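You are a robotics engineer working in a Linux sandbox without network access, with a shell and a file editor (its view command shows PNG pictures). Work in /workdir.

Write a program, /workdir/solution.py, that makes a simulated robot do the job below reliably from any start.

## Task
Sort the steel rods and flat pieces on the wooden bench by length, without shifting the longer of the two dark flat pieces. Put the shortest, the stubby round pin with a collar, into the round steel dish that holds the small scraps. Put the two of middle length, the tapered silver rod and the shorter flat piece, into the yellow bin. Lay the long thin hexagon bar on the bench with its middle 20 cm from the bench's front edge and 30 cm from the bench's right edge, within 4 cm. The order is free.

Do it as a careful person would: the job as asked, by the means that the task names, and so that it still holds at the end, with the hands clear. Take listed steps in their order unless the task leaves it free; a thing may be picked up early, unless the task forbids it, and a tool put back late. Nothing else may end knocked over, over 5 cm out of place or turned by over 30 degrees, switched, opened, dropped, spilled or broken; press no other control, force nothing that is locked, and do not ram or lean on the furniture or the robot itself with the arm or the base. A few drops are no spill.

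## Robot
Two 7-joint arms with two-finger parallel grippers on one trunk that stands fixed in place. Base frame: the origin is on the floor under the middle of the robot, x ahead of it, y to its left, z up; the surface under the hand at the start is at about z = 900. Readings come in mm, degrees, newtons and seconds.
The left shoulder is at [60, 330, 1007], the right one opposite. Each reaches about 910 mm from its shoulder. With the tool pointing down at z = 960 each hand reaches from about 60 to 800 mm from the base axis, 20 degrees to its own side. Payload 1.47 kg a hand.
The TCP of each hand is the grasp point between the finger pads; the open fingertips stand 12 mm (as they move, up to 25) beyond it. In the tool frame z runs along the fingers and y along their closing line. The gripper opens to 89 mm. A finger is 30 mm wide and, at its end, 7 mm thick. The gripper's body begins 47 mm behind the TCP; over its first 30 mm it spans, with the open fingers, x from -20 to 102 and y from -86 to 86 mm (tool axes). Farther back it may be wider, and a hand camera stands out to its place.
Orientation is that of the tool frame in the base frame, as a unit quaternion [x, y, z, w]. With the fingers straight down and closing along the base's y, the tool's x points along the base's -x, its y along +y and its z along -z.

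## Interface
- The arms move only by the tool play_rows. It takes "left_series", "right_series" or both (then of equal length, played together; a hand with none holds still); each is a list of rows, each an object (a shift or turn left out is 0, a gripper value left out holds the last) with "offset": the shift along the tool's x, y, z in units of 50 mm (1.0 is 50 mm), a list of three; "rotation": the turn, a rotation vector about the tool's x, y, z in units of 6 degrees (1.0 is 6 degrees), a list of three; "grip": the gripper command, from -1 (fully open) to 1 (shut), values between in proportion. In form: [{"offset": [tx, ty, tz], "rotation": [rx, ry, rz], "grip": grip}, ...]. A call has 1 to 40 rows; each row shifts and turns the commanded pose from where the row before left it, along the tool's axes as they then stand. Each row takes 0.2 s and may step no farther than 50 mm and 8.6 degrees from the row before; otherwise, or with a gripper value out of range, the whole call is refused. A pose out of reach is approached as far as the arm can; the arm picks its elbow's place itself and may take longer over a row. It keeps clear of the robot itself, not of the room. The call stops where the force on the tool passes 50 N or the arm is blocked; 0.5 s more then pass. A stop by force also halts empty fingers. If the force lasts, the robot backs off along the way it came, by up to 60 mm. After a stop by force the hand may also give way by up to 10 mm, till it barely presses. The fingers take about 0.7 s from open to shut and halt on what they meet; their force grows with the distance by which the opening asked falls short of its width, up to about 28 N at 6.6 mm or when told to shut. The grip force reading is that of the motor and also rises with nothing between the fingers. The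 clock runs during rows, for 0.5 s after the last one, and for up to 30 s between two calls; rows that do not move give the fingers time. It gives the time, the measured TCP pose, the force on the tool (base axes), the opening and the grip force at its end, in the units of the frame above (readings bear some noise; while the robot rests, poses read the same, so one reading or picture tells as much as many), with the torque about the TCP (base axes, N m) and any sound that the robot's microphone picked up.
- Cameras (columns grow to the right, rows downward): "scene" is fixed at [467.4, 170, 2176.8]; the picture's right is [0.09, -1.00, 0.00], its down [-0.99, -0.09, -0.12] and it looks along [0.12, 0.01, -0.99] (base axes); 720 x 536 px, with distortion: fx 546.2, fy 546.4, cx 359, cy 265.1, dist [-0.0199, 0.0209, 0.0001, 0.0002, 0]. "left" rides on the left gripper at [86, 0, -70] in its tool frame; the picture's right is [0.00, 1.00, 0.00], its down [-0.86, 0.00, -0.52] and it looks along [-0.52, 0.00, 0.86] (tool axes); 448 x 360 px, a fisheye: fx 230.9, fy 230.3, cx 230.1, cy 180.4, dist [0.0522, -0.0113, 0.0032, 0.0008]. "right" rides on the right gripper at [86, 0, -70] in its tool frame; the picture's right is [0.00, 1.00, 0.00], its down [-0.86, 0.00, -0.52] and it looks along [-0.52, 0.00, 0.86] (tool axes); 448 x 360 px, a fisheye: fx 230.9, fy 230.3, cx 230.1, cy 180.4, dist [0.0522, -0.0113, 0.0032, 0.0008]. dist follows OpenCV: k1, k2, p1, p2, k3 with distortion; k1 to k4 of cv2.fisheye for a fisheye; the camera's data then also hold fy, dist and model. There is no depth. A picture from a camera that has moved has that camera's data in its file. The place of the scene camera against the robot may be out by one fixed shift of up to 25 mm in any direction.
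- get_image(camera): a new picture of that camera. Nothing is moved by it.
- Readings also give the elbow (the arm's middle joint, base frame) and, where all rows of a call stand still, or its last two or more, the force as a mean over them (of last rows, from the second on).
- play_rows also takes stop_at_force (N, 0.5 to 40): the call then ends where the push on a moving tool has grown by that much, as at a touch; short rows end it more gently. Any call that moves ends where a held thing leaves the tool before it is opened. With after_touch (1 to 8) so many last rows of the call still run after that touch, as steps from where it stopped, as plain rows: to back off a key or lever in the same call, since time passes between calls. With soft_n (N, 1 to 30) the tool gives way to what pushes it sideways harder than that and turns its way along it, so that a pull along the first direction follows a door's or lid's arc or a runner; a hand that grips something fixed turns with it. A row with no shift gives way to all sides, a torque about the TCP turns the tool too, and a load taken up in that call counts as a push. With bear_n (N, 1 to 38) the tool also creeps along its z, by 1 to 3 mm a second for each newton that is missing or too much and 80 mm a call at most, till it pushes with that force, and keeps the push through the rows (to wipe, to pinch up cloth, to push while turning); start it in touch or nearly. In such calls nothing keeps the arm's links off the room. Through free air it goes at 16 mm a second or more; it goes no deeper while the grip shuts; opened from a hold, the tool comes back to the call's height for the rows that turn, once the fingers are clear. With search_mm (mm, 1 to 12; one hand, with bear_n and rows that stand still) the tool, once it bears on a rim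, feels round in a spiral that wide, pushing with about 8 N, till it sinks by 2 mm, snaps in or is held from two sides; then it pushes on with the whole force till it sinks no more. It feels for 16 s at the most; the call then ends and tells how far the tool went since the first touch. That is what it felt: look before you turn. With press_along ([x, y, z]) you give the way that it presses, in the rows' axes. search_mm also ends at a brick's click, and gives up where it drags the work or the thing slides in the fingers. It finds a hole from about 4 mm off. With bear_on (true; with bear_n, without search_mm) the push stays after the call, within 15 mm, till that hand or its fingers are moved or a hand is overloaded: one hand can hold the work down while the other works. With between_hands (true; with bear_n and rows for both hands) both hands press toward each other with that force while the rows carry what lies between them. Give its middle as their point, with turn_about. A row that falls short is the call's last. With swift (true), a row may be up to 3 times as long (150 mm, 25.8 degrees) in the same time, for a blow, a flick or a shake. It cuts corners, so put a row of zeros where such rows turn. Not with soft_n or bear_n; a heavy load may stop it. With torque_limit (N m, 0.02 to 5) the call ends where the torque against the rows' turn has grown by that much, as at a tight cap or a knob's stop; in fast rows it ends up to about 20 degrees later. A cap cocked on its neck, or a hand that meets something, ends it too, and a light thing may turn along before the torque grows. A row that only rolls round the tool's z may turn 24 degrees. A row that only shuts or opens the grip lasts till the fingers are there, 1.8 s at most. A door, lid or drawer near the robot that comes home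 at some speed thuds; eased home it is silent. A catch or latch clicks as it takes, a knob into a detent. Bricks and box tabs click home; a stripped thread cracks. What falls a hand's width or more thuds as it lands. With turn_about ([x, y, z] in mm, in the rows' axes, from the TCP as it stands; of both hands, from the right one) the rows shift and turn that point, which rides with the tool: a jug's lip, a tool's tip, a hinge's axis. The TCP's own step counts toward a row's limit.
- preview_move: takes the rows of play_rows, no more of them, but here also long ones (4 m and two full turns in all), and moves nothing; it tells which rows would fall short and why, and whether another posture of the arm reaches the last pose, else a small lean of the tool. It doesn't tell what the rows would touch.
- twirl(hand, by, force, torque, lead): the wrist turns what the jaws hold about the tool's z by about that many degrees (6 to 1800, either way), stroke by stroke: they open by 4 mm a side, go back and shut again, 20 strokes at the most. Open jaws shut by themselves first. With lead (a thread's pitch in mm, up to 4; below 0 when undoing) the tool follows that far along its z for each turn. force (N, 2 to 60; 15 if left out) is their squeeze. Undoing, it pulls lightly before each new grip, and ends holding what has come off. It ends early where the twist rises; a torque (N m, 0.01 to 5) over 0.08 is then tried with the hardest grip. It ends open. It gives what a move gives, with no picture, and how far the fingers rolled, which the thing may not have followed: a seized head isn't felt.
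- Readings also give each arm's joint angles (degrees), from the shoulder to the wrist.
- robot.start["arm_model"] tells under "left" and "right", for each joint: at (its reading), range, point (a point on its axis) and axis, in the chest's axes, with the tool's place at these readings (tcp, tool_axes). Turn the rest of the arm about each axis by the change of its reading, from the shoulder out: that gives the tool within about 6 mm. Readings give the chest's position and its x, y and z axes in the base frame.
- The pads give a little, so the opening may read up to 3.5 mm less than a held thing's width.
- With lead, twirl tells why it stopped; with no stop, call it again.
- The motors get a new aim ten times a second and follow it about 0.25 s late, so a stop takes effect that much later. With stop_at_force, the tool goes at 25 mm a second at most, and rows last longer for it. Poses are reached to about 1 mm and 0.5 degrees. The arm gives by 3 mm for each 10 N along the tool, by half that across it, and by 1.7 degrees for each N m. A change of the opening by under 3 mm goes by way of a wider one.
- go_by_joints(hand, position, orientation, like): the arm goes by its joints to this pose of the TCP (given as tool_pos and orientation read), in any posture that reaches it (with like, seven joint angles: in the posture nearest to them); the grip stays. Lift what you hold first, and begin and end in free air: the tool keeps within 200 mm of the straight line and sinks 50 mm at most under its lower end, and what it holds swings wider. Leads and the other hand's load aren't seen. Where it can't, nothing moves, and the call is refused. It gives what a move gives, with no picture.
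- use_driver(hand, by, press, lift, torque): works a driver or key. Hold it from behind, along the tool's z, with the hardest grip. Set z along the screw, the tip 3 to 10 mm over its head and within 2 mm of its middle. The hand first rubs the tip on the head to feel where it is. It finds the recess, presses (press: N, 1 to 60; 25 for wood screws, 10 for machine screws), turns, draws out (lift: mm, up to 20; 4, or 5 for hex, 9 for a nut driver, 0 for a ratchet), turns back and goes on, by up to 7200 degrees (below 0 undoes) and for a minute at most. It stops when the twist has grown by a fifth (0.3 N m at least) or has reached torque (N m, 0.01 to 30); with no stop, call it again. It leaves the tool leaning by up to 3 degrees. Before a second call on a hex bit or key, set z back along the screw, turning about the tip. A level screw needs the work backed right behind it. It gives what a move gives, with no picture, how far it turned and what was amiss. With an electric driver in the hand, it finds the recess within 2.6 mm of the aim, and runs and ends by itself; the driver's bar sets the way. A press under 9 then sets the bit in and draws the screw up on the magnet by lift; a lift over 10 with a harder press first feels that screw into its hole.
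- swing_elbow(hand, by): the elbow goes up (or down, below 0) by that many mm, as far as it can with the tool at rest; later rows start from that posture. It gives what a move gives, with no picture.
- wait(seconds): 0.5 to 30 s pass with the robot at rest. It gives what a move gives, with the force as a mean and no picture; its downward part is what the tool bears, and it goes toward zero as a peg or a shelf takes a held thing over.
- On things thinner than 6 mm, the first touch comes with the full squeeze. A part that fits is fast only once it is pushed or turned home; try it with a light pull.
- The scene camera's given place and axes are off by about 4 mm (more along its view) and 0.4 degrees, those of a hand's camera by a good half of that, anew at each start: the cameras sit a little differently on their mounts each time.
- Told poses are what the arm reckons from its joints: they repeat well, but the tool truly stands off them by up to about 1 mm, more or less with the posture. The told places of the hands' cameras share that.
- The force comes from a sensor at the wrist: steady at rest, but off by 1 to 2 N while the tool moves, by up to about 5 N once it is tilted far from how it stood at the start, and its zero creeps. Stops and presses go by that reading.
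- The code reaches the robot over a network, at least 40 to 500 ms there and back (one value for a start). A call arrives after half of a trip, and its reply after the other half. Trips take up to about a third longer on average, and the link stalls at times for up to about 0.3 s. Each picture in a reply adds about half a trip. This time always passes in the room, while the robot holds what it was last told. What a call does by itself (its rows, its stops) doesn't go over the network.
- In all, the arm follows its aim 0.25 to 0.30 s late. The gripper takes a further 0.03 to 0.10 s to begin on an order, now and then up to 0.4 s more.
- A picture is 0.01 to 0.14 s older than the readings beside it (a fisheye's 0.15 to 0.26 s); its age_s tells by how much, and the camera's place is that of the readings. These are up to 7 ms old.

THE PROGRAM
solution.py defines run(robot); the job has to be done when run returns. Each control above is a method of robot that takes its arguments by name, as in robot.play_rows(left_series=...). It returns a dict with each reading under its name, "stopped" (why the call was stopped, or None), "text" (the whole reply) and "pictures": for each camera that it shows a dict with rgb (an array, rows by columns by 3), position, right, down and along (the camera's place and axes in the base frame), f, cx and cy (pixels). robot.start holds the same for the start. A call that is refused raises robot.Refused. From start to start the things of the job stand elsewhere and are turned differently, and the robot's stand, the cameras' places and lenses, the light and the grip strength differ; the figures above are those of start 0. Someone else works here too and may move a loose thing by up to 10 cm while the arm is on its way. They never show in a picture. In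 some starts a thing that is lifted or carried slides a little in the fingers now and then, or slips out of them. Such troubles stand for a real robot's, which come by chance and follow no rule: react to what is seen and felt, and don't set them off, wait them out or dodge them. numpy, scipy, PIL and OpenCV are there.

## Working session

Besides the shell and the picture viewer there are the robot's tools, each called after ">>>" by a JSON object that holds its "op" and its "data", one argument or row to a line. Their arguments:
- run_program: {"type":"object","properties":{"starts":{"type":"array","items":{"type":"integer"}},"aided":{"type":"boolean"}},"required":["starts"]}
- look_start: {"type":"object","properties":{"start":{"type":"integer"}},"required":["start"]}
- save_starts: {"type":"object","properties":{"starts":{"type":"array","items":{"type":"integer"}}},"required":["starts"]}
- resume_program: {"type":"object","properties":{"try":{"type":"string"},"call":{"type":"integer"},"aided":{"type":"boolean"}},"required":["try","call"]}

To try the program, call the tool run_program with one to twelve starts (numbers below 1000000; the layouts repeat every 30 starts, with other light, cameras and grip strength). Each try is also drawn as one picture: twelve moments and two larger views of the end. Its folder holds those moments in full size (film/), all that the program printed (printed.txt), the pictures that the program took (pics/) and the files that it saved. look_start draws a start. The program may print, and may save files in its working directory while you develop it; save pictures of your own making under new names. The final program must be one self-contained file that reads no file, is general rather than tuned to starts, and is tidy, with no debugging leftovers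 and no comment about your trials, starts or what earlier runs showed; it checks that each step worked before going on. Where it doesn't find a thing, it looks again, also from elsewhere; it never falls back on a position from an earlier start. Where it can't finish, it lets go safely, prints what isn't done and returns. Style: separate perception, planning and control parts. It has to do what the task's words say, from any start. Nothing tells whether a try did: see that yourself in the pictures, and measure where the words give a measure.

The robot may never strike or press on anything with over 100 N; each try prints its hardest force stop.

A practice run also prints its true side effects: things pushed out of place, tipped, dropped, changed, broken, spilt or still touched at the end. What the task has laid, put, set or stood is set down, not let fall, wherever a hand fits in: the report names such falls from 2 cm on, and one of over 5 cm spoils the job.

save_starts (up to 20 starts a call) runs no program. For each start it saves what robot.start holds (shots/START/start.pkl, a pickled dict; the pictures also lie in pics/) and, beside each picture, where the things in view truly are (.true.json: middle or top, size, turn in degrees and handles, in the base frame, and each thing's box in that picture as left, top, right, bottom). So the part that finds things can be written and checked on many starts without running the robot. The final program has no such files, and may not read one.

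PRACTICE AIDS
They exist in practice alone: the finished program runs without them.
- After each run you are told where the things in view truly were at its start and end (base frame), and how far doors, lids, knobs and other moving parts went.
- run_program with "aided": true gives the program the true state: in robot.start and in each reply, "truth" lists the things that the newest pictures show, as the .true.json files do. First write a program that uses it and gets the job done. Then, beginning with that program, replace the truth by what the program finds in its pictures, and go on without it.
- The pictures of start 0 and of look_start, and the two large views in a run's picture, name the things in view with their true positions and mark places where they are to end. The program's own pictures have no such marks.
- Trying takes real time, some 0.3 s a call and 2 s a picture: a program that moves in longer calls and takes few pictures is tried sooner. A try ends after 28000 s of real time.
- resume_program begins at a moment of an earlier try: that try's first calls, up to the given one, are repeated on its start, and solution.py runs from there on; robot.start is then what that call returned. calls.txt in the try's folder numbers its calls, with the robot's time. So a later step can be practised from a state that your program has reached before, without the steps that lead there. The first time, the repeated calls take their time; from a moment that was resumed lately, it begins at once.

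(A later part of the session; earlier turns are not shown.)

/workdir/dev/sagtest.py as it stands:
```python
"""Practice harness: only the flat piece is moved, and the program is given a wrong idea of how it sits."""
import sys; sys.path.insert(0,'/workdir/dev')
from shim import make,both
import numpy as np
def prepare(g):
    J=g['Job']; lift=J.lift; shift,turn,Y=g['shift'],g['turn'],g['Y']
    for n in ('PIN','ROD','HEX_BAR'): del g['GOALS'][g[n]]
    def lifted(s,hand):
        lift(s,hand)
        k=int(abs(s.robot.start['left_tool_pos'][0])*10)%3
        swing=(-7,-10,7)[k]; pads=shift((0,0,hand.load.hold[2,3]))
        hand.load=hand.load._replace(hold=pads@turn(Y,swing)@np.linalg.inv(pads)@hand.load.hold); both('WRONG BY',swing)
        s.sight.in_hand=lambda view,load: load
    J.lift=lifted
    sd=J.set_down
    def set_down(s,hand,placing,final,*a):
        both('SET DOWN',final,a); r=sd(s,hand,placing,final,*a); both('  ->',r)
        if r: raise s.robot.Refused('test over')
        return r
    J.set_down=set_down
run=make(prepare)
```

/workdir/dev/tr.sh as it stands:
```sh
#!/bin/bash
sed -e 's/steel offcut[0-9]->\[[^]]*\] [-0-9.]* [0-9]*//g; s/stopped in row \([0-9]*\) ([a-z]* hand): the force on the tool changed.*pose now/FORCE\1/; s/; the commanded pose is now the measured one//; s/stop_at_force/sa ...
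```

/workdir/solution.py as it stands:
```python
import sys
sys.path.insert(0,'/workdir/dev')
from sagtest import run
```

```bash
cd /workdir; cp /tmp/solution_v5.py solution.py; for r in $(ls runs | tail -6); do echo == $r; sed -n '/WRONG BY/,/-> True/p' runs/$r/trace.txt | grep -vE "go_by|picture" | cut -c1-260 | sed 's/stopped in row/ROW/; s/(left hand): the force on the tool changed by as much as was asked; the commanded po//' ; done
```

```text
== 039_start2
WRONG BY 7
  #52 t116.8 play_ l n7  p[607.7, 21.8, 1087.8] w29.9 F[0.0, -0.3, -5.0] q[ 26  33   3  53   5  91 -62]  sawn flat bar->[608.0, 34.0, 1071.0] -90.0 4
  #53 t119.8 play_ l n10  p[618.1, 200.6, 1099.6] w29.9 F[0.4, -0.2, -5.5] q[  6  21   1  69  14  91 -82]  sawn flat bar->[617.0, 211.0, 1081.0] -89.0 5
  #54 t122.5 play_ l n8  p[571.2, 352.7, 1106.9] w29.9 F[0.0, 0.1, -5.2] q[  -9    9   -5   85   24   91 -102]  sawn flat bar->[571.0, 360.0, 1088.0] -87.0 12
    [5] in_place 0.0s True yellow  [569. 360. 962.] -88/0 s0.82 err[ 0.4  0.5 -0.3]
SET DOWN True (0.0, False)
  #56 t124.3 play_ l n1  p[569.6, 348.4, 1107.0] w29.9 F[0.3, -0.2, -5.0] q[  -9    9   -5   86   23   91 -102]  sawn flat bar->[569.0, 355.0, 1087.0] -88.0 12
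  #57 t132.5 play_ l n36 {'stop_at_force': 4.0} p[570.1, 350.0, 938.8] w29.9 F[0.0, -0.1, -4.1] q[ -1   9  -3 111   4  60 -94]  sawn flat bar->[570.0, 363.0, 923.0] -88.0 7
  #58 t135.0 play_ l n23 {'stop_at_force': 2.5} p[569.6, 350.1, 929.7] w29.9 F[0.7, -0.3, -2.7] q[ -1  10  -3 112   4  59 -93] ROW 8 se now li sawn flat bar->[569.0,
  #59 t136.4 wait l n0  p[569.6, 350.1, 929.7] w29.9 F[0.6, -0.5, -3.1] q[ -1  10  -3 112   4  59 -93] 
    touch 4.4
  #60 t137.5 play_ l n1  p[569.6, 350.1, 929.6] w29.9 F[-0.3, 0.0, -0.8] q[ -1  10  -3 112   4  59 -93] 
  #61 t139.0 wait l n0  p[569.6, 350.1, 929.6] w29.9 F[0.4, -0.5, -0.5] q[ -1  10  -3 112   4  59 -93] 
  #62 t140.6 play_ l n1  p[569.8, 350.1, 929.4] w33.5 F[-0.2, -0.2, 2.3] q[ -1  10  -3 112   4  59 -94]  sawn flat bar->[570.0, 364.0, 909.0] -88.0 0
  #63 t141.7 play_ l n1  p[569.9, 350.3, 929.2] w37.4 F[0.7, -0.2, 2.0] q[ -1  10  -3 112   4  59 -94] 
  #64 t145.7 play_ l n15  p[570.0, 351.4, 1106.7] w37.4 F[0.3, 0.0, 0.2] q[ -2   7  -3  85   4  88 -92] 
    [6] confirm 0.3s True shorter [568. 362. 909.] 92/0 s0.96 err[-2.2 -2.1 -0. ]
  -> True
== 039_start3
WRONG BY -10
  #43 t107.4 play_ l n14  p[465.1, 290.7, 1048.4] w30.0 F[-0.2, -0.2, -5.4] q[ 21 -12 -13 116  -4  79 -41]  sawn flat bar->[455.0, 302.0, 1036.0] -51.0 7
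  #45 t112.9 play_ l n14  p[348.8, 509.9, 1132.2] w30.0 F[-0.5, -0.3, -5.3] q[-10 -22 -15 109  -8  97 -31]  sawn flat bar->[333.0, 512.0, 1118.0] -7.0 8
  #47 t117.2 play_ l n8 {'stop_at_force': 7.0} p[349.3, 510.1, 1098.2] w30.0 F[-0.5, 0.0, -5.1] q[-28 -22  -1 116  -4  91 -36]  sawn flat bar->[333.0, 512.0, 1084.0] -7.0 8
    [5] in_place 0.0s True yellow  [346. 511. 963.] -7/0 s0.92 err[1.1 0.8 0.4]
SET DOWN True (0.0, False)
  #49 t119.2 play_ l n1  p[350.3, 510.0, 1097.7] w30.0 F[-0.7, 0.0, -5.2] q[-28 -22  -1 116  -4  91 -36] 
  #50 t127.4 play_ l n36 {'stop_at_force': 4.0} p[355.9, 509.6, 942.4] w30.0 F[0.4, -0.1, -5.4] q[-26 -29  -8 150   3  51 -42] ROW 36 se now l sawn flat bar->[345.0,
  #51 t129.0 wait l n0  p[356.2, 509.5, 943.3] w30.0 F[0.2, 0.0, -5.3] q[-26 -29  -8 150   3  52 -42] 
  #52 t133.7 play_ l n18  p[349.9, 509.0, 1098.5] w30.0 F[-0.2, 0.0, -5.3] q[-26 -22  -2 116  -5  91 -35]  sawn flat bar->[334.0, 511.0, 1080.0] -7.0 6
  -> False
    [6] in_place 0.0s True yellow  [346. 511. 963.] -7/0 s0.89 err[0.6 1.  0.4]
SET DOWN True (14.0, False)
  #54 t135.9 play_ l n1  p[350.0, 509.1, 1098.4] w30.0 F[-0.3, -0.1, -5.1] q[-26 -22  -2 116  -5  91 -35] 
  #55 t143.7 play_ l n33 {'stop_at_force': 4.0} p[354.2, 509.7, 954.1] w30.0 F[0.4, 0.2, -5.5] q[-26 -31  -9 150   4  52 -44] ROW 33 se now l sawn flat bar->[345.0, 
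  #56 t145.3 wait l n0  p[354.3, 509.7, 954.2] w30.0 F[0.4, 0.1, -5.3] q[-26 -31  -9 150   4  52 -44] 
  #57 t149.8 play_ l n17  p[349.4, 509.6, 1097.4] w30.0 F[-0.3, -0.2, -5.3] q[-26 -22  -2 116  -5  91 -35]  sawn flat bar->[333.0, 512.0, 1075.0] -7.0 6
  -> False
    [7] in_place 0.0s True yellow  [347. 510. 963.] -7/0 s0.92 err[0.8 0.6 0.4]
SET DOWN True (0.0, True)
  #59 t152.0 play_ l n1  p[350.5, 509.8, 1097.9] w30.0 F[-0.3, -0.1, -5.4] q[-26 -22  -2 116  -5  91 -35] 
  #60 t155.9 play_ l n36 {'stop_at_force': 4.0} p[355.4, 508.6, 1038.1] w30.0 F[0.5, 0.2, -5.6] q[-26 -22  -2 126  -5  81 -34] ROW 14 se now l sawn flat bar->[340.0,
  #61 t157.5 wait l n0  p[355.7, 508.6, 1038.7] w30.0 F[-0.4, -0.1, -5.3] q[-26 -22  -2 126  -5  82 -34] 
  #62 t159.8 play_ l n6  p[350.4, 510.3, 1098.9] w30.0 F[0.0, 0.0, -4.9] q[-26 -22  -3 116  -5  91 -35]  sawn flat bar->[335.0, 512.0, 1076.0] -7.0 6
  -> False
Looking again: something is in the way of the shorter flat piece.
  #63 t162.5 play_ l n2  p[349.7, 509.9, 1133.4] w30.0 F[-0.2, 0.2, -5.4] q[-25 -21  -3 109  -5  96 -35]  sawn flat bar->[334.0, 512.0, 1111.0] -7.0 6
  #64 t165.2 play_ l n8  p[419.1, 385.9, 1082.4] w30.0 F[0.2, 0.2, -5.2] q[-18 -26   9 124   1  78 -18]  sawn flat bar->[408.0, 389.0, 1058.0] -8.0 5
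  #65 t167.9 play_ l n8  p[422.7, 239.0, 1034.2] w30.0 F[0.4, 0.3, -5.0] q[-11 -34  21 138  13  60  -4]  sawn flat bar->[415.0, 240.0, 1008.0] -7.0 13
  #67 t173.8 play_ l n15 {'stop_at_force': 7.0} p[424.4, 239.2, 964.4] w30.0 F[0.6, -0.1, -5.3] q[ 14 -28   1 148  -2  46   9]  sawn flat bar->[417.0, 240.0, 938.0] -7.0 14
SET DOWN False ()
  #69 t178.1 play_ l n7 {'stop_at_force': 4.0} p[423.5, 239.5, 956.7] w30.0 F[0.4, 0.0, -5.2] q[ 14 -28   1 149  -2  45   9] ROW 4 se now li sawn flat bar->[416.0, 2
  #70 t179.6 wait l n0  p[423.8, 239.5, 957.0] w30.0 F[0.5, -0.1, -5.2] q[ 14 -28   1 149  -2  45   9] 
  #71 t180.9 play_ l n1  p[424.2, 238.4, 964.5] w30.0 F[0.2, 0.2, -5.4] q[ 14 -28   1 148  -2  47   9]  sawn flat bar->[417.0, 239.0, 938.0] -7.0 12
  -> False
  #72 t183.0 play_ l n22 {'stop_at_force': 2.5} p[424.1, 238.5, 954.0] w30.0 F[0.1, 0.3, -3.0] q[ 14 -27   1 149  -2  45   9] ROW 5 se now li sawn flat bar->[417.0, 
  #73 t184.6 wait l n0  p[424.2, 238.5, 954.2] w30.0 F[0.4, 0.0, -5.2] q[ 14 -27   1 149  -2  45   9] 
  #74 t185.9 play_ l n1  p[424.6, 238.5, 953.5] w30.0 F[1.0, -0.1, -3.0] q[ 14 -27   1 149  -2  45   9] 
  #75 t187.2 play_ l n1  p[424.8, 238.2, 952.7] w30.0 F[1.8, -0.1, -0.6] q[ 14 -26   1 148  -2  46   9] 
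  #76 t188.7 wait l n0  p[424.6, 238.7, 952.1] w30.0 F[2.0, -0.2, -0.6] q[ 14 -26   1 148  -2  46   9] 
  #77 t190.8 play_ l n1  p[424.5, 238.9, 952.3] w33.5 F[0.6, 0.0, -0.2] q[ 14 -26   1 148  -2  45   9]  sawn flat bar->[419.0, 239.0, 905.0] -7.0 0
  #78 t192.2 play_ l n1  p[424.4, 238.9, 952.0] w43.7 F[0.5, 0.1, -0.2] q[ 14 -26   1 148  -2  45   9] 
  #79 t194.6 play_ l n4  p[423.9, 238.5, 1070.9] w43.7 F[0.5, 0.0, -0.4] q[ 14 -31   1 133  -1  65   8] 
  #82 t199.6 play_ l n1  p[293.7, 114.6, 1180.1] w88.5 F[0.7, -0.2, -0.1] q[ 53 -45   0 127 -15  78  37] 
  #115 t260.7 play_ r n8 {'stop_at_force': 7.0} p[361.5, 153.4, 1061.1] w88.9 F[0.4, 0.0, 0.1] q[ 55  -7   3 126   1  21   0] 
    [8] survey 20.6s 11 views; MISSING []
        yellow  [346. 511. 963.] -7/0 s0.74 err[0.1 1.6 0.6]
        longer  [371.  90. 904.] -0/0 s0.71 err[ 0.9  0.3 -0. ]
        scrap d [685. 210. 921.] -0/0 s0.58 err[ 1.1  0.1 -0. ]
        hexagon [372. -89. 910.] -0/0 s0.60 err[ 1.6  1.3 -0.5]
        shorter [420. 240. 905.] 173/0 s0.85 err[1.4 0.8 0. ]
        tapered [247. 254. 914.] -72/0 s0.69 err[ 0.9 -0.   0. ]
        collare [551.  25. 955.] 178/0 s0.59 err[ 1.8 -0.3  0. ]
PLAN shorter flat piece left final 4.02 tilt 0
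  #122 t299.0 play_ l n15 {'stop_at_force': 7.0} p[433.2, 238.6, 991.1] w88.5 F[-0.4, 0.2, -0.4] q[ 13 -17   0 130   0  67   7] 
  #123 t300.4 play_ l n1  p[433.2, 238.6, 991.1] w56.6 F[-0.4, 0.2, -0.2] q[ 13 -17   0 131   0  67   7] 
    [9] confirm 0.2s True shorter [421. 240. 905.] 173/0 s0.95 err[1.5 0.7 0.3]
  #125 t305.6 play_ l n14 {'stop_at_force': 4.0} p[433.5, 238.8, 924.8] w56.6 F[-0.5, 0.2, -0.2] q[ 13 -13   1 138   0  55   7] 
    [10] confirm 0.2s True shorter [420. 240. 906.] 173/0 s0.93 err[1.1 0.7 1. ]
  #127 t308.4 play_ l n1  p[433.8, 238.6, 925.3] w30.0 F[-0.1, -0.5, 1.2] q[ 13 -13   1 138   0  55   7] 
  #128 t310.9 play_ l n6  p[433.4, 238.3, 965.2] w30.0 F[-0.4, 0.1, -5.4] q[ 13 -16   1 134   0  62   7]  sawn flat bar->[419.0, 240.0, 945.0] -7.0 0
    weight 5.20 lever [-15.4  -0. ] expected [-12.9   1.6]
WRONG BY -10
  #130 t314.3 play_ l n2  p[433.4, 238.8, 999.9] w30.0 F[-0.4, 0.1, -5.5] q[ 13 -18   1 130   0  68   7]  sawn flat bar->[419.0, 240.0, 980.0] -7.0 0
  #131 t317.2 play_ l n9  p[433.2, 378.3, 1082.1] w30.0 F[-0.7, 0.1, -5.5] q[  6 -17 -10 114  -5  86 -11]  sawn flat bar->[417.0, 381.0, 1060.0] -8.0 3
  #132 t320.3 play_ l n10  p[351.9, 511.0, 1172.6] w30.0 F[-0.7, 0.1, -5.6] q[ -1 -17 -20  97 -11 107 -30]  sawn flat bar->[334.0, 513.0, 1148.0] -7.0 7
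  #134 t326.2 play_ l n15 {'stop_at_force': 7.0} p[351.9, 510.9, 1103.7] w30.0 F[-0.9, 0.0, -5.7] q[-26 -19  -1 112  -6  95 -35]  sawn flat bar->[333.0, 513.0, 1079.0] -7.0 7
    [11] in_place 0.0s True yellow  [346. 510. 963.] -7/0 s0.89 err[0.1 0.7 0.6]
SET DOWN True (0.0, False)
  #136 t328.3 play_ l n1  p[351.8, 509.9, 1104.1] w30.0 F[-0.8, 0.0, -5.5] q[-26 -19  -1 112  -6  95 -34] 
  #137 t332.4 play_ l n36 {'stop_at_force': 4.0} p[356.9, 509.1, 1039.3] w30.0 F[-1.0, 0.0, -5.4] q[-25 -19  -2 123  -6  85 -33] ROW 15 se now l sawn flat bar->[338.
  #138 t333.9 wait l n0  p[356.9, 509.3, 1039.1] w30.0 F[-0.8, -0.1, -5.5] q[-25 -19  -2 123  -6  84 -33] 
  #139 t336.4 play_ l n7  p[352.0, 509.5, 1103.7] w30.0 F[-0.9, 0.2, -5.7] q[-25 -19  -2 112  -6  95 -34]  sawn flat bar->[334.0, 512.0, 1079.0] -7.0 8
  -> False
    [12] in_place 0.0s True yellow  [346. 510. 963.] -7/0 s0.90 err[0.4 0.5 0.6]
SET DOWN True (14.0, False)
  #141 t338.8 play_ l n1  p[352.0, 509.6, 1103.9] w30.0 F[-0.9, 0.2, -5.6] q[-25 -19  -2 112  -6  95 -34] 
  #142 t346.8 play_ l n33 {'stop_at_force': 4.0} p[354.6, 509.5, 957.7] w30.0 F[0.1, 0.1, -5.6] q[-24 -30 -10 148   1  54 -40] ROW 33 se now l sawn flat bar->[345.0,
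  #143 t348.4 wait l n0  p[354.7, 509.4, 957.9] w30.0 F[0.1, 0.2, -5.5] q[-24 -30 -10 148   1  54 -40] 
  #144 t352.9 play_ l n17  p[353.1, 509.3, 1104.0] w30.0 F[-0.9, 0.1, -5.5] q[-24 -18  -3 112  -6  95 -34]  sawn flat bar->[335.0, 512.0, 1080.0] -7.0 9
  -> False
    [13] in_place 0.0s True yellow  [347. 510. 963.] -7/0 s0.87 err[0.7 0.7 0.6]
SET DOWN True (0.0, True)
  #146 t355.2 play_ l n1  p[353.0, 509.4, 1104.1] w30.0 F[-0.9, 0.0, -5.5] q[-24 -18  -3 112  -6  95 -34] 
  #147 t363.3 play_ l n36 {'stop_at_force': 4.0} p[358.0, 508.6, 951.7] w0.0 F[-0.2, 0.2, -0.2] q[-23 -27  -9 146  -1  56 -38] ROW 35 se now l sawn flat bar->[347.0,
  #148 t364.9 wait l n0  p[358.0, 508.7, 951.7] w0.0 F[-0.3, 0.1, -0.2] q[-23 -27  -9 146  -1  56 -38] 
Looking again: the shorter flat piece has slipped from the fingers.
  #149 t366.5 play_ l n1  p[358.0, 508.7, 951.7] w30.0 F[-0.3, 0.1, -0.3] q[-23 -27  -9 146  -1  56 -38] 
  #150 t369.1 play_ l n4  p[356.1, 509.0, 1071.4] w30.0 F[-0.1, 0.2, -0.2] q[-22 -30  -8 129  -1  76 -37] 
  #153 t374.9 play_ l n1  p[272.4, 209.0, 1180.4] w88.9 F[0.5, 0.1, -0.3] q[ 44 -60  -1 132 -14  86  31] 
  #169 t402.9 play_ l n8 {'stop_at_force': 7.0} p[245.2, 505.8, 1061.1] w88.9 F[1.4, 0.0, -0.6] q[-74 -66  -2 158  36  78 -78] 
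    [14] survey 19.0s 11 views; MISSING []
        yellow  [346. 510. 963.] -7/0 s0.70 err[-1.6 -0.1  0.5]
        longer  [371.  90. 904.] -0/0 s0.77 err[ 1.1  0.2 -0. ]
        scrap d [685. 211. 921.] 0/0 s0.59 err[ 1.4  1.1 -0. ]
        hexagon [372. -91. 910.] -0/0 s0.67 err[ 1.5 -0.5 -0.5]
        shorter [347. 510. 909.] -8/0 s0.86 err[0.3 0.8 0. ]
        tapered [247. 254. 914.] -72/0 s0.72 err[1.1 0.4 0. ]
        collare [550.  25. 955.] -176/0 s0.64 err[1.4 0.1 0. ]
PLAN shorter flat piece left final 7.93 tilt 0
  #189 t459.5 play_ r n4  p[272.2, 290.8, 1060.8] w88.9 F[0.3, -0.2, 0.0] q[ 69   9   2 107  -1  24   1] 
  #194 t473.1 play_ l n15 {'stop_at_force': 7.0} p[360.3, 508.9, 994.8] w88.9 F[-0.4, 0.1, -0.1] q[-31 -24   1 136   0  68 -38] 
  #195 t474.8 play_ l n1  p[360.3, 508.9, 995.1] w44.1 F[-0.5, 0.1, -0.2] q[-31 -24   1 136   0  68 -38] 
    [15] confirm 0.3s True shorter [347. 510. 909.] -8/0 s0.89 err[-0.   0.9 -0.1]
  #197 t479.7 play_ l n14 {'stop_at_force': 4.0} p[359.6, 508.3, 948.1] w44.1 F[-0.6, 0.3, -0.3] q[-31 -22   0 142   0  60 -38] ROW 12 se now l
  #198 t481.6 play_ l n4  p[359.6, 508.4, 995.4] w44.1 F[-0.2, 0.1, -0.4] q[-31 -24   0 136   0  69 -38] 
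Looking again: the shorter flat piece was not met as planned.
  #199 t483.6 play_ l n2  p[359.9, 508.8, 1065.0] w44.1 F[-0.4, 0.1, -0.4] q[-30 -25  -1 125   0  80 -38] 
  #202 t490.6 play_ l n8 {'stop_at_force': 7.0} p[307.6, 161.4, 1180.2] w44.1 F[0.7, 0.1, -0.3] q[ 42 -49   1 129 -11  78  29] 
  #203 t492.2 play_ l n1  p[307.6, 161.3, 1180.5] w88.5 F[0.6, 0.0, -0.2] q[ 42 -49   1 129 -11  78  29] 
  #218 t519.9 play_ l n8 {'stop_at_force': 7.0} p[246.3, 506.0, 1061.2] w88.5 F[1.3, 0.0, -0.6] q[-74 -66  -2 158  37  78 -78] 
  #235 t549.7 play_ r n2  p[480.1, -435.3, 1111.3] w88.9 F[0.8, -0.1, 0.3] q[-16 -37   0 143  11  35 -16] 
  #239 t560.5 play_ r n11 {'stop_at_force': 7.0} p[314.5, 413.3, 1061.1] w88.9 F[0.4, -0.3, 0.2] q[70 37  2 66 -2 37  1] 
    [16] survey 19.9s 11 views; MISSING []
        yellow  [346. 510. 963.] -7/0 s0.74 err[-1.6  0.3  0.6]
        longer  [371.  90. 904.] -0/0 s0.77 err[ 1.2  0.4 -0. ]
        scrap d [685. 210. 921.] -0/0 s0.60 err[ 1.4  0.1 -0. ]
        hexagon [372. -89. 910.] -0/0 s0.59 err[ 1.6  0.6 -0.5]
        shorter [349. 510. 909.] -8/0 s0.86 err[1.6 0.  0. ]
        tapered [247. 254. 914.] -71/0 s0.66 err[1.1 0.1 0. ]
        collare [551.  25. 955.] -176/0 s0.61 err[1.7 0.1 0. ]
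PLAN shorter flat piece left final 8.14 tilt 7
  #241 t583.8 play_ r n4  p[272.4, 290.1, 1060.9] w88.9 F[0.4, -0.1, 0.2] q[ 68   9   3 108  -1  24   1] 
  #246 t597.8 play_ l n15 {'stop_at_force': 7.0} p[358.3, 508.7, 997.0] w88.5 F[-0.4, 0.1, -0.2] q[-32 -30  -1 141   4  63 -43] 
  #247 t599.5 play_ l n1  p[358.1, 508.7, 997.3] w44.5 F[-0.3, 0.1, -0.2] q[-32 -30  -1 141   4  63 -43] 
    [17] confirm 0.2s True shorter [348. 510. 909.] -8/0 s0.90 err[ 0.6  0.3 -0. ]
  #249 t603.5 play_ l n14 {'stop_at_force': 4.0} p[357.0, 509.0, 965.4] w44.5 F[-0.5, 0.2, -0.5] q[-32 -28  -2 145   4  58 -43] ROW 9 se now li
  #250 t605.2 play_ l n3  p[357.4, 509.3, 997.3] w44.5 F[-0.2, 0.1, -0.5] q[-32 -29  -2 141   4  64 -42] 
Looking again: the shorter flat piece was not met as planned.
  #251 t607.1 play_ l n2  p[357.8, 509.3, 1066.7] w44.5 F[-0.1, 0.3, -0.5] q[-31 -30  -2 130   3  75 -41] 
  #255 t615.2 play_ l n8 {'stop_at_force': 7.0} p[293.4, 114.6, 1179.8] w44.5 F[0.4, 0.1, -0.3] q[ 53 -45   0 127 -15  78  36] 
  #256 t616.9 play_ l n1  p[293.3, 114.6, 1179.9] w88.9 F[0.2, 0.1, -0.2] q[ 53 -45   0 127 -15  78  36] 
  #271 t644.1 play_ l n8 {'stop_at_force': 7.0} p[247.5, 506.5, 1061.3] w88.9 F[1.3, -0.1, -0.8] q[-74 -66  -2 158  37  78 -77] 
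  #288 t674.2 play_ r n2  p[466.9, -479.5, 1110.7] w88.9 F[0.5, 0.0, 0.2] q[-23 -36   0 142  15  36 -24] 
  #292 t685.9 play_ r n11 {'stop_at_force': 7.0} p[315.8, 413.2, 1061.3] w88.9 F[0.5, -0.5, 0.3] q[70 37  2 66 -2 37  1] 
    [18] survey 18.2s 11 views; MISSING []
        yellow  [347. 510. 963.] -7/0 s0.74 err[-1.2  0.5  0.6]
< truncated lines 159-285 >
...iece was found.
  #621 t1463.4 play_ l n2  p[340.7, 511.2, 1068.5] w44.1 F[-1.0, -0.1, -0.8] q[-28 -19   1 118  -8  92 146] 
  #625 t1471.2 play_ l n1  p[271.9, 209.7, 1179.9] w88.9 F[0.6, -0.1, -0.7] q[ 44 -60  -1 132 -14  86  31] 
  #641 t1499.1 play_ l n8 {'stop_at_force': 7.0} p[246.3, 506.5, 1061.1] w88.9 F[1.3, 0.0, -0.9] q[-74 -66  -2 158  37  78 -78] 
    [32] survey 19.0s 11 views; MISSING []
        yellow  [347. 510. 963.] -7/0 s0.75 err[-1.3  0.6  0.4]
        longer  [371.  90. 904.] -0/0 s0.77 err[ 1.3  0.2 -0. ]
        scrap d [686. 211. 921.] 0/0 s0.59 err[ 1.6  1.2 -0. ]
        hexagon [372. -90. 910.] -0/0 s0.68 err[ 1.6 -0.5 -0.5]
        shorter [347. 511. 909.] -8/0 s0.85 err[0.1 0.6 0. ]
        tapered [247. 255. 914.] -71/0 s0.70 err[1.3 0.7 0. ]
        collare [551.  25. 955.] -174/0 s0.64 err[ 1.6 -0.1  0. ]
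PLAN shorter flat piece left final 9.09 tilt 14
  #661 t1552.8 play_ r n4  p[273.7, 290.1, 1062.3] w88.9 F[0.4, -0.1, -0.4] q[ 68   9   3 107  -1  24   1] 
  #669 t1573.0 play_ l n15 {'stop_at_force': 7.0} p[340.2, 511.2, 998.5] w88.9 F[-1.2, -0.1, -0.6] q[-28 -18   1 129  -8  81 147] 
  #670 t1574.6 play_ l n1  p[340.2, 511.1, 998.8] w43.7 F[-1.2, -0.1, -0.6] q[-28 -18   1 129  -8  81 147] 
    [33] confirm 0.3s True shorter [347. 508. 909.] -8/0 s0.78 err[-0.2 -2.1 -0.1]
Looking again: no grasp of the shorter flat piece was found.
  #672 t1579.0 play_ l n2  p[339.7, 512.1, 1068.1] w43.7 F[-1.2, -0.2, -0.6] q[-28 -19   1 118  -8  92 145] 
  #676 t1586.9 play_ l n1  p[308.1, 161.2, 1180.0] w88.9 F[0.5, 0.0, -0.7] q[ 42 -49   1 129 -11  79  29] 
  #691 t1614.1 play_ l n8 {'stop_at_force': 7.0} p[245.4, 506.8, 1061.2] w88.9 F[1.3, -0.2, -1.0] q[-74 -66  -2 158  37  78 -78] 
  #708 t1643.2 play_ r n2  p[480.1, -435.2, 1111.5] w88.9 F[0.6, -0.4, 0.3] q[-15 -37  -1 143  10  35 -16] 
  #712 t1653.8 play_ r n11 {'stop_at_force': 7.0} p[314.2, 414.3, 1060.5] w88.9 F[0.2, -0.2, -0.4] q[70 37  1 66 -1 37  0] 
    [34] survey 20.1s 11 views; MISSING []
        yellow  [347. 510. 963.] -7/0 s0.76 err[-1.5  0.7  0.3]
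        longer  [371.  91. 904.] -0/0 s0.77 err[ 1.3  0.5 -0. ]
        scrap d [686. 211. 921.] -0/0 s0.61 err[ 1.7  0.6 -0. ]
        hexagon [371. -89. 910.] -0/0 s0.61 err[ 1.5  0.7 -0.5]
        shorter [349. 510. 909.] -8/0 s0.85 err[1.8 0.4 0. ]
        tapered [247. 255. 914.] -72/0 s0.66 err[1.1 0.5 0. ]
        collare [551.  25. 955.] -175/0 s0.61 err[1.7 0.3 0. ]
  #714 t1676.8 play_ r n4  p[272.1, 291.2, 1061.0] w88.9 F[0.2, -0.4, -0.2] q[ 69   9   3 107  -1  24   0] 
Not done properly: the shorter flat piece fell to its goal and could not be taken up again.
== 039_start4
WRONG BY -7
  #50 t94.6 play_ l n13  p[634.2, 223.9, 1050.7] w29.9 F[-0.3, -0.3, -5.4] q[ 17  27  -8  66   1  91 -45]  sawn flat bar->[625.0, 236.0, 1039.0] -54.0 8
  #51 t97.6 play_ l n12  p[566.6, 430.1, 1132.1] w29.9 F[0.1, -0.4, -5.7] q[  4  20 -19  63   2 106 -31]  sawn flat bar->[551.0, 435.0, 1121.0] -17.0 13
  #53 t101.0 play_ l n8 {'stop_at_force': 7.0} p[566.5, 430.5, 1098.2] w29.9 F[0.1, -0.1, -5.0] q[ -9  17   0  72  -4  99 -27]  sawn flat bar->[551.0, 435.0, 1087.0] -17.0 13
    [5] in_place 0.0s True yellow  [561. 430. 963.] -17/0 s0.74 err[-1.8  1.   0.6]
SET DOWN True (0.0, False)
  #55 t101.9 play_ l n1  p[566.0, 429.1, 1097.6] w29.9 F[0.1, -0.3, -5.1] q[ -9  17   0  73  -4  99 -27] 
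  #56 t109.7 play_ l n36 {'stop_at_force': 4.0} p[568.6, 429.0, 937.2] w29.9 F[0.7, -1.0, -3.4] q[-12   5   0 119   7  47 -34]  sawn flat bar->[557.0, 433.0, 921.0] -17.0 6
  #57 t111.5 play_ l n23 {'stop_at_force': 2.5} p[568.8, 428.5, 931.2] w29.9 F[0.0, -0.1, -4.3] q[-12   5   0 119   7  47 -34] ROW 6 se now li sawn flat bar->[557.0,
  #58 t112.5 wait l n0  p[568.8, 428.4, 932.2] w29.9 F[0.4, -0.3, -3.5] q[-12   5   0 119   7  47 -34] 
    touch 8.2
  #59 t113.3 play_ l n1  p[568.9, 428.5, 931.0] w29.9 F[0.0, -0.6, -0.5] q[-12   5   0 119   7  47 -34] 
  #60 t114.4 wait l n0  p[568.9, 428.5, 931.0] w29.9 F[0.9, -0.5, 0.5] q[-12   5   0 119   7  47 -34] 
  #61 t116.2 play_ l n1  p[568.7, 428.5, 931.2] w33.7 F[0.1, -0.1, 0.1] q[-12   5   0 119   7  47 -34]  sawn flat bar->[558.0, 432.0, 909.0] -17.0 0
  #62 t117.2 play_ l n1  p[568.6, 428.4, 931.1] w38.4 F[-0.1, -0.1, 0.0] q[-12   5   0 119   7  47 -34] 
  #63 t120.8 play_ l n15  p[566.8, 428.7, 1097.3] w38.4 F[0.0, -0.2, 0.1] q[-12  -1  -1  99   6  72 -31] 
    [6] confirm 0.2s True shorter [557. 432. 917.] 163/1 s0.92 err[-1.4  0.1  7.7]
  -> True
== 039_start5
WRONG BY 7
  #42 t83.2 play_ l n14  p[550.2, 278.6, 1079.1] w30.0 F[0.1, -0.3, -5.2] q[ -3 -11   5 116  12  58 -44]  sawn flat bar->[544.0, 285.0, 1060.0] -41.0 4
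  #43 t86.6 play_ l n14  p[461.1, 500.6, 1178.5] w30.0 F[0.5, -0.5, -5.4] q[-22 -30  -3 121   5  58 -14]  sawn flat bar->[456.0, 499.0, 1159.0] 13.0 13
  #44 t90.2 play_ l n15 {'stop_at_force': 7.0} p[460.4, 501.2, 1108.8] w30.0 F[0.3, -0.1, -5.0] q[-21 -31  -4 134   6  47 -15]  sawn flat bar->[455.0, 500.0, 1087.0] 13.0 14
    [5] in_place 0.0s True yellow  [449. 496. 963.] -167/0 s0.89 err[3.3 2.3 0.5]
SET DOWN True (0.0, False)
  #46 t91.1 play_ l n1  p[461.2, 499.4, 1109.4] w30.0 F[0.2, 0.1, -5.1] q[-21 -31  -4 134   6  47 -15] 
  #47 t98.9 play_ l n36 {'stop_at_force': 4.0} p[459.1, 498.5, 941.5] w30.0 F[0.1, -0.1, -5.0] q[-21 -12  -2 138   2  44 -12]  sawn flat bar->[446.0, 495.0, 919.0] 13.0 4
  #48 t100.4 play_ l n23 {'stop_at_force': 2.5} p[458.6, 498.9, 938.4] w30.0 F[-0.1, -0.1, -4.0] q[-21 -12  -2 138   2  43 -12] ROW 5 se now li sawn flat bar->[445.0
  #49 t101.4 wait l n0  p[458.9, 499.0, 938.5] w30.0 F[0.5, -0.1, -3.0] q[-21 -12  -2 138   2  43 -12] 
    touch 11.0
  #50 t102.2 play_ l n1  p[459.3, 499.1, 938.3] w30.0 F[0.3, -0.3, -1.8] q[-21 -12  -2 138   2  43 -12] 
  #51 t103.3 wait l n0  p[459.3, 499.1, 938.2] w30.0 F[0.7, -0.1, -1.6] q[-21 -12  -2 138   2  43 -12] 
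  #52 t104.0 play_ l n1  p[459.0, 499.0, 936.9] w30.0 F[1.5, 0.0, -1.4] q[-21 -12  -2 138   2  43 -12] 
  #53 t105.1 wait l n0  p[458.8, 499.0, 936.4] w30.0 F[0.9, -0.1, -2.0] q[-21 -12  -2 138   2  43 -12] 
  #54 t105.9 play_ l n1  p[458.7, 499.0, 935.0] w30.0 F[-0.5, -0.2, -1.5] q[-21 -12  -3 139   2  42 -12] 
  #55 t106.9 wait l n0  p[458.7, 499.0, 935.0] w30.0 F[-0.7, -0.3, -1.9] q[-21 -12  -2 138   2  43 -12] 
  #56 t107.7 play_ l n1  p[459.2, 499.0, 933.6] w30.0 F[0.0, -0.1, -1.3] q[-21 -12  -3 139   2  42 -12] 
  #57 t108.8 wait l n0  p[459.2, 499.0, 933.3] w30.0 F[0.4, 0.0, -1.9] q[-21 -12  -3 139   2  42 -12] 
  #58 t109.6 play_ l n1  p[458.9, 498.9, 933.3] w30.0 F[1.3, 0.2, 0.8] q[-21 -12  -3 139   2  42 -12] 
  #59 t110.6 wait l n0  p[458.6, 498.9, 933.3] w30.0 F[0.6, -0.4, 3.0] q[-21 -12  -2 139   2  42 -12] 
  #60 t113.1 play_ l n1  p[458.6, 498.9, 933.5] w33.6 F[0.4, -0.2, 0.0] q[-21 -12  -2 138   2  43 -12] 
  #61 t114.1 play_ l n1  p[458.6, 498.9, 933.5] w37.6 F[0.3, -0.1, 0.0] q[-21 -12  -2 138   2  43 -12] 
  #62 t117.7 play_ l n15  p[460.9, 497.2, 1108.5] w37.6 F[0.3, 0.1, -0.2] q[-21 -17  -2 114   1  73 -10] 
    [6] confirm 0.2s True shorter [452. 501. 915.] -167/0 s0.91 err[7.2 3.6 6.4]
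  -> True
== 039_start7
WRONG BY -10
  #52 t101.8 play_ l n15  p[598.2, 175.5, 1033.7] w30.0 F[-0.1, -0.2, -5.3] q[ 22  17  -8  84   5  80 -19]  sawn flat bar->[585.0, 183.0, 1017.0] -33.0 3
  #53 t105.7 play_ l n16  p[597.0, 318.1, 1104.0] w30.0 F[-0.3, 0.7, -5.6] q[ 15  15 -19  76   9  92  24]  sawn flat bar->[583.0, 310.0, 1088.0] 28.0 6
  #55 t110.5 play_ l n14  p[553.1, 437.9, 1166.8] w30.0 F[0.0, 0.1, -5.5] q[ -7  12 -10  68   8 102  68]  sawn flat bar->[551.0, 421.0, 1152.0] 84.0 8
  #56 t114.2 play_ l n15 {'stop_at_force': 7.0} p[552.9, 437.3, 1098.2] w30.0 F[-0.2, 0.1, -4.7] q[ -6   8 -10  86   7  89  68]  sawn flat bar->[551.0, 420.0, 1083.0] 84.0 8
    [5] in_place 0.0s True yellow  [551. 434. 963.] 83/0 s0.84 err[-0.9 -0.6  0.6]
SET DOWN True (0.0, False)
  #58 t115.2 play_ l n1  p[552.1, 438.5, 1098.3] w30.0 F[0.0, 0.2, -5.0] q[ -6   8 -10  86   8  89  66] 
  #59 t123.1 play_ l n36 {'stop_at_force': 4.0} p[552.7, 442.0, 936.6] w30.0 F[0.7, 0.4, -1.9] q[  0   6  -9 116 -14  55  82]  sawn flat bar->[551.0, 432.0, 916.0] 83.0 4
  #60 t124.2 wait l n0  p[552.5, 442.2, 936.5] w30.0 F[0.4, -0.8, -2.1] q[  0   6  -9 116 -14  55  82] 
  #61 t125.9 play_ l n23 {'stop_at_force': 2.5} p[552.5, 442.5, 932.0] w30.0 F[-0.2, -0.2, -4.2] q[  0   6  -9 117 -14  54  82] ROW 5 se now li sawn flat bar->[551.0
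  #62 t127.0 wait l n0  p[552.3, 442.6, 933.1] w30.0 F[0.3, 0.5, -3.0] q[  0   6  -9 117 -14  54  83] 
    touch 9.2
  #63 t127.9 play_ l n1  p[552.7, 442.7, 931.8] w30.0 F[-0.2, 0.6, -0.1] q[  0   6  -9 117 -14  54  82] 
  #64 t129.0 wait l n0  p[552.7, 442.7, 931.8] w30.0 F[0.7, 0.6, 0.5] q[  0   6  -9 117 -14  54  82] 
  #65 t130.7 play_ l n1  p[552.8, 442.7, 931.9] w33.5 F[-0.1, 0.1, 0.2] q[  0   6  -9 117 -14  54  82]  sawn flat bar->[550.0, 433.0, 909.0] 83.0 0
  #66 t131.5 play_ l n1  p[552.9, 442.7, 931.8] w37.6 F[-0.1, 0.1, 0.2] q[  0   6  -9 117 -14  54  82] 
  #67 t135.0 play_ l n14  p[551.8, 439.4, 1098.4] w37.6 F[0.0, 0.2, 0.3] q[  2   2  -8  95 -14  80  78] 
    [6] confirm 0.2s True shorter [548. 433. 918.] -97/1 s0.91 err[-1.7 -0.5  8.6]
  -> True
== 039_start8
WRONG BY -7
  #42 t88.8 play_ l n17  p[515.0, 106.8, 1025.0] w0.0 F[0.4, 1.1, 1.4] q[ 30   5  -3 102  -2  72 -63] ROW 11 (left hand): the held thing left the tool; the commanded pose is now the measured one sawn flat bar->[503.0, 49.0, 911.0] -90.0 3
  #43 t90.0 wait l n0  p[514.5, 105.2, 1024.5] w0.0 F[0.1, 0.0, 0.1] q[ 30   5  -3 102  -2  72 -64] 
Looking again: the shorter flat piece has slipped from the fingers.
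  #44 t91.3 play_ l n1  p[514.5, 105.2, 1024.4] w30.0 F[0.1, 0.1, -0.1] q[ 30   5  -3 102  -2  72 -64] 
  #45 t92.9 play_ l n1  p[514.2, 105.5, 1058.6] w30.0 F[-0.4, 0.2, -0.3] q[ 30   5  -2  97  -2  78 -64] 
  #49 t98.8 play_ l n1  p[338.0, 113.1, 1180.4] w88.8 F[-0.4, -0.1, -0.1] q[ 44 -39   1 124 -12  74  31] 
    [5] survey 24.3s 11 views; MISSING []
        yellow  [391. 484. 962.] -92/0 s0.75 err[-0.8  4.2 -0. ]
        longer  [419.  -9. 904.] 0/0 s0.63 err[-1.1  0.5  0. ]
        scrap d [728. 137. 921.] 0/0 s0.60 err[-0.7  0.8  0. ]
        hexagon [ 419. -188.  910.] 0/0 s0.73 err[-0.9  2.1 -0.5]
        shorter [503.  49. 911.] 91/2 s0.87 err[-0.5 -0.3  0.4]
        tapered [298. 164. 914.] -36/0 s0.66 err[-1.3  1.4  0. ]
        collare [541. 263. 955.] -132/0 s0.61 err[-0.7  1.2  0. ]
PLAN shorter flat piece left final 4.02 tilt 0
  #87 t185.6 play_ l n15 {'stop_at_force': 7.0} p[502.1, 62.0, 991.2] w88.8 F[-0.3, 0.2, 0.3] q[ 28   8   3 103   0  69 122] 
  #88 t186.7 play_ l n1  p[502.0, 62.0, 990.4] w55.6 F[-0.1, 0.1, 0.4] q[ 28   8   3 103   0  68 122] 
    [6] confirm 0.2s True shorter [501.  48. 912.] 90/2 s0.94 err[-2.4 -1.2  0.6]
  #90 t191.5 play_ l n14 {'stop_at_force': 4.0} p[500.5, 60.2, 925.4] w55.6 F[-0.1, 0.1, 0.2] q[ 29  11   3 110  -1  58 123] 
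    [7] confirm 0.2s True shorter [501.  47. 912.] 90/2 s0.91 err[-2.3 -1.9  0.8]
  #92 t193.9 play_ l n1  p[500.0, 61.3, 925.8] w30.0 F[0.4, 0.5, 0.4] q[ 28  11   3 111  -1  58 122]  sawn flat bar->[500.0, 50.0, 911.0] -89.0 3
  #93 t195.8 play_ l n6  p[500.4, 60.7, 966.7] w30.0 F[0.4, 0.0, -4.7] q[ 28   9   3 106  -1  65 122]  sawn flat bar->[501.0, 49.0, 952.0] -89.0 3
    weight 5.10 lever [ 11.8 -13.7] expected [  0.2 -13. ]
WRONG BY -7
  #95 t199.0 play_ l n7  p[500.4, 61.1, 1085.2] w30.0 F[0.1, -0.1, -4.9] q[ 28   8   4  88  -1  84 122]  sawn flat bar->[501.0, 50.0, 1067.0] -89.0 1
  #96 t201.3 play_ l n8  p[513.9, 140.5, 1099.2] w30.0 F[-0.3, -0.1, -5.2] q[22  2  1 92 -2 84 84]  sawn flat bar->[509.0, 131.0, 1081.0] -119.0 3
  #97 t203.9 play_ l n9  p[512.6, 224.7, 1110.9] w30.0 F[-0.3, 0.0, -4.7] q[18 -3 -3 97 -4 85 44]  sawn flat bar->[503.0, 220.0, 1092.0] -151.0 5
  #98 t206.5 play_ l n9  p[496.7, 303.5, 1119.7] w30.0 F[-0.2, 0.1, -4.8] q[ 16  -9  -8 102  -7  85   5]  sawn flat bar->[486.0, 306.0, 1101.0] 177.0 6
  #99 t208.9 play_ l n8  p[469.9, 370.1, 1125.5] w30.0 F[0.3, -0.2, -5.3] q[ 19 -15 -17 106 -12  86 -30]  sawn flat bar->[461.0, 379.0, 1108.0] 147.0 7
  #101 t212.5 play_ l n8  p[434.3, 428.9, 1130.4] w30.0 F[-0.1, -0.1, -4.9] q[  2 -20  -9 111 -12  86 -69]  sawn flat bar->[430.0, 442.0, 1114.0] 118.0 9
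  #102 t214.9 play_ l n8  p[391.0, 479.1, 1132.1] w30.0 F[0.2, -0.3, -5.0] q[   2  -26  -14  115  -17   88 -103]  sawn flat bar->[392.0, 494.0, 1113.0] 88.0 9
  #104 t218.5 play_ l n8 {'stop_at_force': 7.0} p[390.4, 478.5, 1097.1] w30.0 F[0.1, 0.1, -4.9] q[ -17  -26    0  122  -11   80 -108]  sawn flat bar->[391.0, 494.0, 1078.0] 88.0 9
    [8] in_place 0.0s True yellow  [393. 483. 962.] -93/0 s0.78 err[ 1.6  3.4 -0. ]
SET DOWN True (0.0, False)
  #106 t219.8 play_ l n1  p[393.3, 478.1, 1097.2] w30.0 F[0.2, -0.2, -5.1] q[ -17  -26    0  122  -11   80 -109]  sawn flat bar->[394.0, 493.0, 1078.0] 87.0 9
  #107 t223.7 play_ l n36 {'stop_at_force': 4.0} p[392.8, 472.3, 1030.4] w30.0 F[0.4, -0.1, -4.6] q[ -16  -26    0  133  -12   70 -106] ROW 16 se now l sawn flat bar
  #108 t224.9 wait l n0  p[392.7, 472.5, 1030.7] w30.0 F[0.2, -0.2, -4.2] q[ -16  -26    0  133  -12   70 -106] 
  #109 t227.1 play_ l n7  p[393.2, 478.7, 1098.6] w30.0 F[0.1, 0.1, -4.9] q[ -16  -26   -1  121  -11   80 -108]  sawn flat bar->[394.0, 494.0, 1080.0] 87.0 9
  -> False
    [9] in_place 0.0s True yellow  [393. 483. 962.] -93/0 s0.87 err[ 1.4  2.7 -0. ]
SET DOWN True (14.0, False)
  #111 t228.5 play_ l n1  p[393.2, 477.5, 1097.7] w30.0 F[-0.1, 0.1, -4.7] q[ -16  -26   -1  122  -11   80 -108] 
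  #112 t236.2 play_ l n33 {'stop_at_force': 4.0} p[392.4, 473.2, 952.4] w30.0 F[-0.1, 0.6, -4.9] q[ -13  -17  -13  136    3   64 -120] ROW 33 se now l sawn flat bar-
  #113 t237.4 wait l n0  p[392.5, 473.2, 952.9] w30.0 F[-0.3, 0.1, -5.0] q[ -13  -18  -13  136    3   64 -120] 
  #114 t241.5 play_ l n17  p[393.0, 476.8, 1098.1] w30.0 F[0.1, 0.1, -5.0] q[ -13  -26   -3  121  -12   81 -107]  sawn flat bar->[394.0, 492.0, 1076.0] 87.0 9
  -> False
    [10] in_place 0.0s True yellow  [393. 481. 962.] -93/0 s0.84 err[ 1.5  0.7 -0. ]
SET DOWN True (0.0, True)
  #116 t243.1 play_ l n1  p[394.1, 474.6, 1098.4] w30.0 F[0.3, 0.4, -4.6] q[ -13  -25   -2  121  -12   81 -106] 
  #117 t250.9 play_ l n36 {'stop_at_force': 4.0} p[393.7, 469.0, 943.4] w30.0 F[-0.2, -0.1, -4.8] q[ -11  -19  -13  139   -1   61 -115] ROW 36 se now l sawn flat bar
  #118 t252.1 wait l n0  p[394.0, 469.0, 944.0] w30.0 F[-0.4, -0.1, -4.7] q[ -11  -19  -13  139   -1   61 -115] 
  #119 t253.4 play_ l n1  p[394.3, 469.0, 944.4] w33.6 F[-0.2, 0.1, 0.0] q[ -11  -19  -13  139   -1   61 -115]  sawn flat bar->[396.0, 478.0, 909.0] 87.0 0
  #120 t254.6 play_ l n1  p[394.4, 469.0, 944.4] w37.6 F[-0.1, 0.1, 0.3] q[ -11  -19  -13  139   -1   61 -115] 
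  #121 t257.9 play_ l n13  p[392.5, 472.3, 1099.1] w37.6 F[0.3, 0.1, 0.3] q[ -10  -20  -15  114    3   89 -117] 
    [11] confirm 0.3s True shorter [397. 478. 930.] -93/5 s0.73 err[ 0.9  0.  21. ]
  -> True
```

```bash
cd /workdir; cmp solution.py /tmp/solution_v5.py && echo same; wc solution.py; ls; ls dev; diff -r src dev/src_v5 | head -80
```

```text
same
 1739 11056 90773 solution.py
dev
pics
runs
shots
solution.py
src
start0
v
__pycache__
base.py
brief.sh
build.sh
calbin.py
calls.py
data.py
dragtest.py
drops.py
edgetest.py
ev.sh
evalp.py
evround.py
ex1.py
geo.py
handall.py
handdata.py
kin.py
landed.py
lyingtest.py
margins.py
mc.py
mc.sh
mont.py
nograsp.py
offline.py
ov.py
ov_arm.py
pin2.py
pintest.py
plantest.py
pm.py
recon.py
rect.py
sagtest.py
seefit.py
seehand.py
shelf.py
shim.py
show.py
src_drag
src_v2
src_v3
src_v4
src_v5
tab.py
tr.sh
vptest.py
why.py
diff -r src/p4_job.py dev/src_v5/p4_job.py
6d5
< SAG = 14.0      # how far the end of a load may hang lower than it is seen to
209,213c208,211
<     def set_down(self, hand, placing, final, spare=0.0, last_try=False):
<         """Lower the load along a placing, with some spare height, and let go; False, drawn back, if
<         something is in its way. Low in the bin, it may come to rest on what lies there."""
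<         name, (hover, *stages, rest) = hand.load.name, placing.path
<         way_in = [hover, *(shift(spare * Z) @ stage for stage in stages)]
---
>     def set_down(self, hand, placing, final, last_try=False):
>         """Lower the load along a placing and let go; False, drawn back, if something is in its way.
>         Low in the bin, it may come to rest on what lies there."""
>         name, (*way_in, rest) = hand.load.name, placing.path
238,239c236,237
<         for spare, last_try in ((0.0, False), (SAG, False), (0.0, True)):
<             if self.set_down(hand, self.bring(hand, plan.final), plan.final, spare, last_try):
---
>         for last_try in (False, False, True):
>             if self.set_down(hand, self.bring(hand, plan.final), plan.final, last_try):
```

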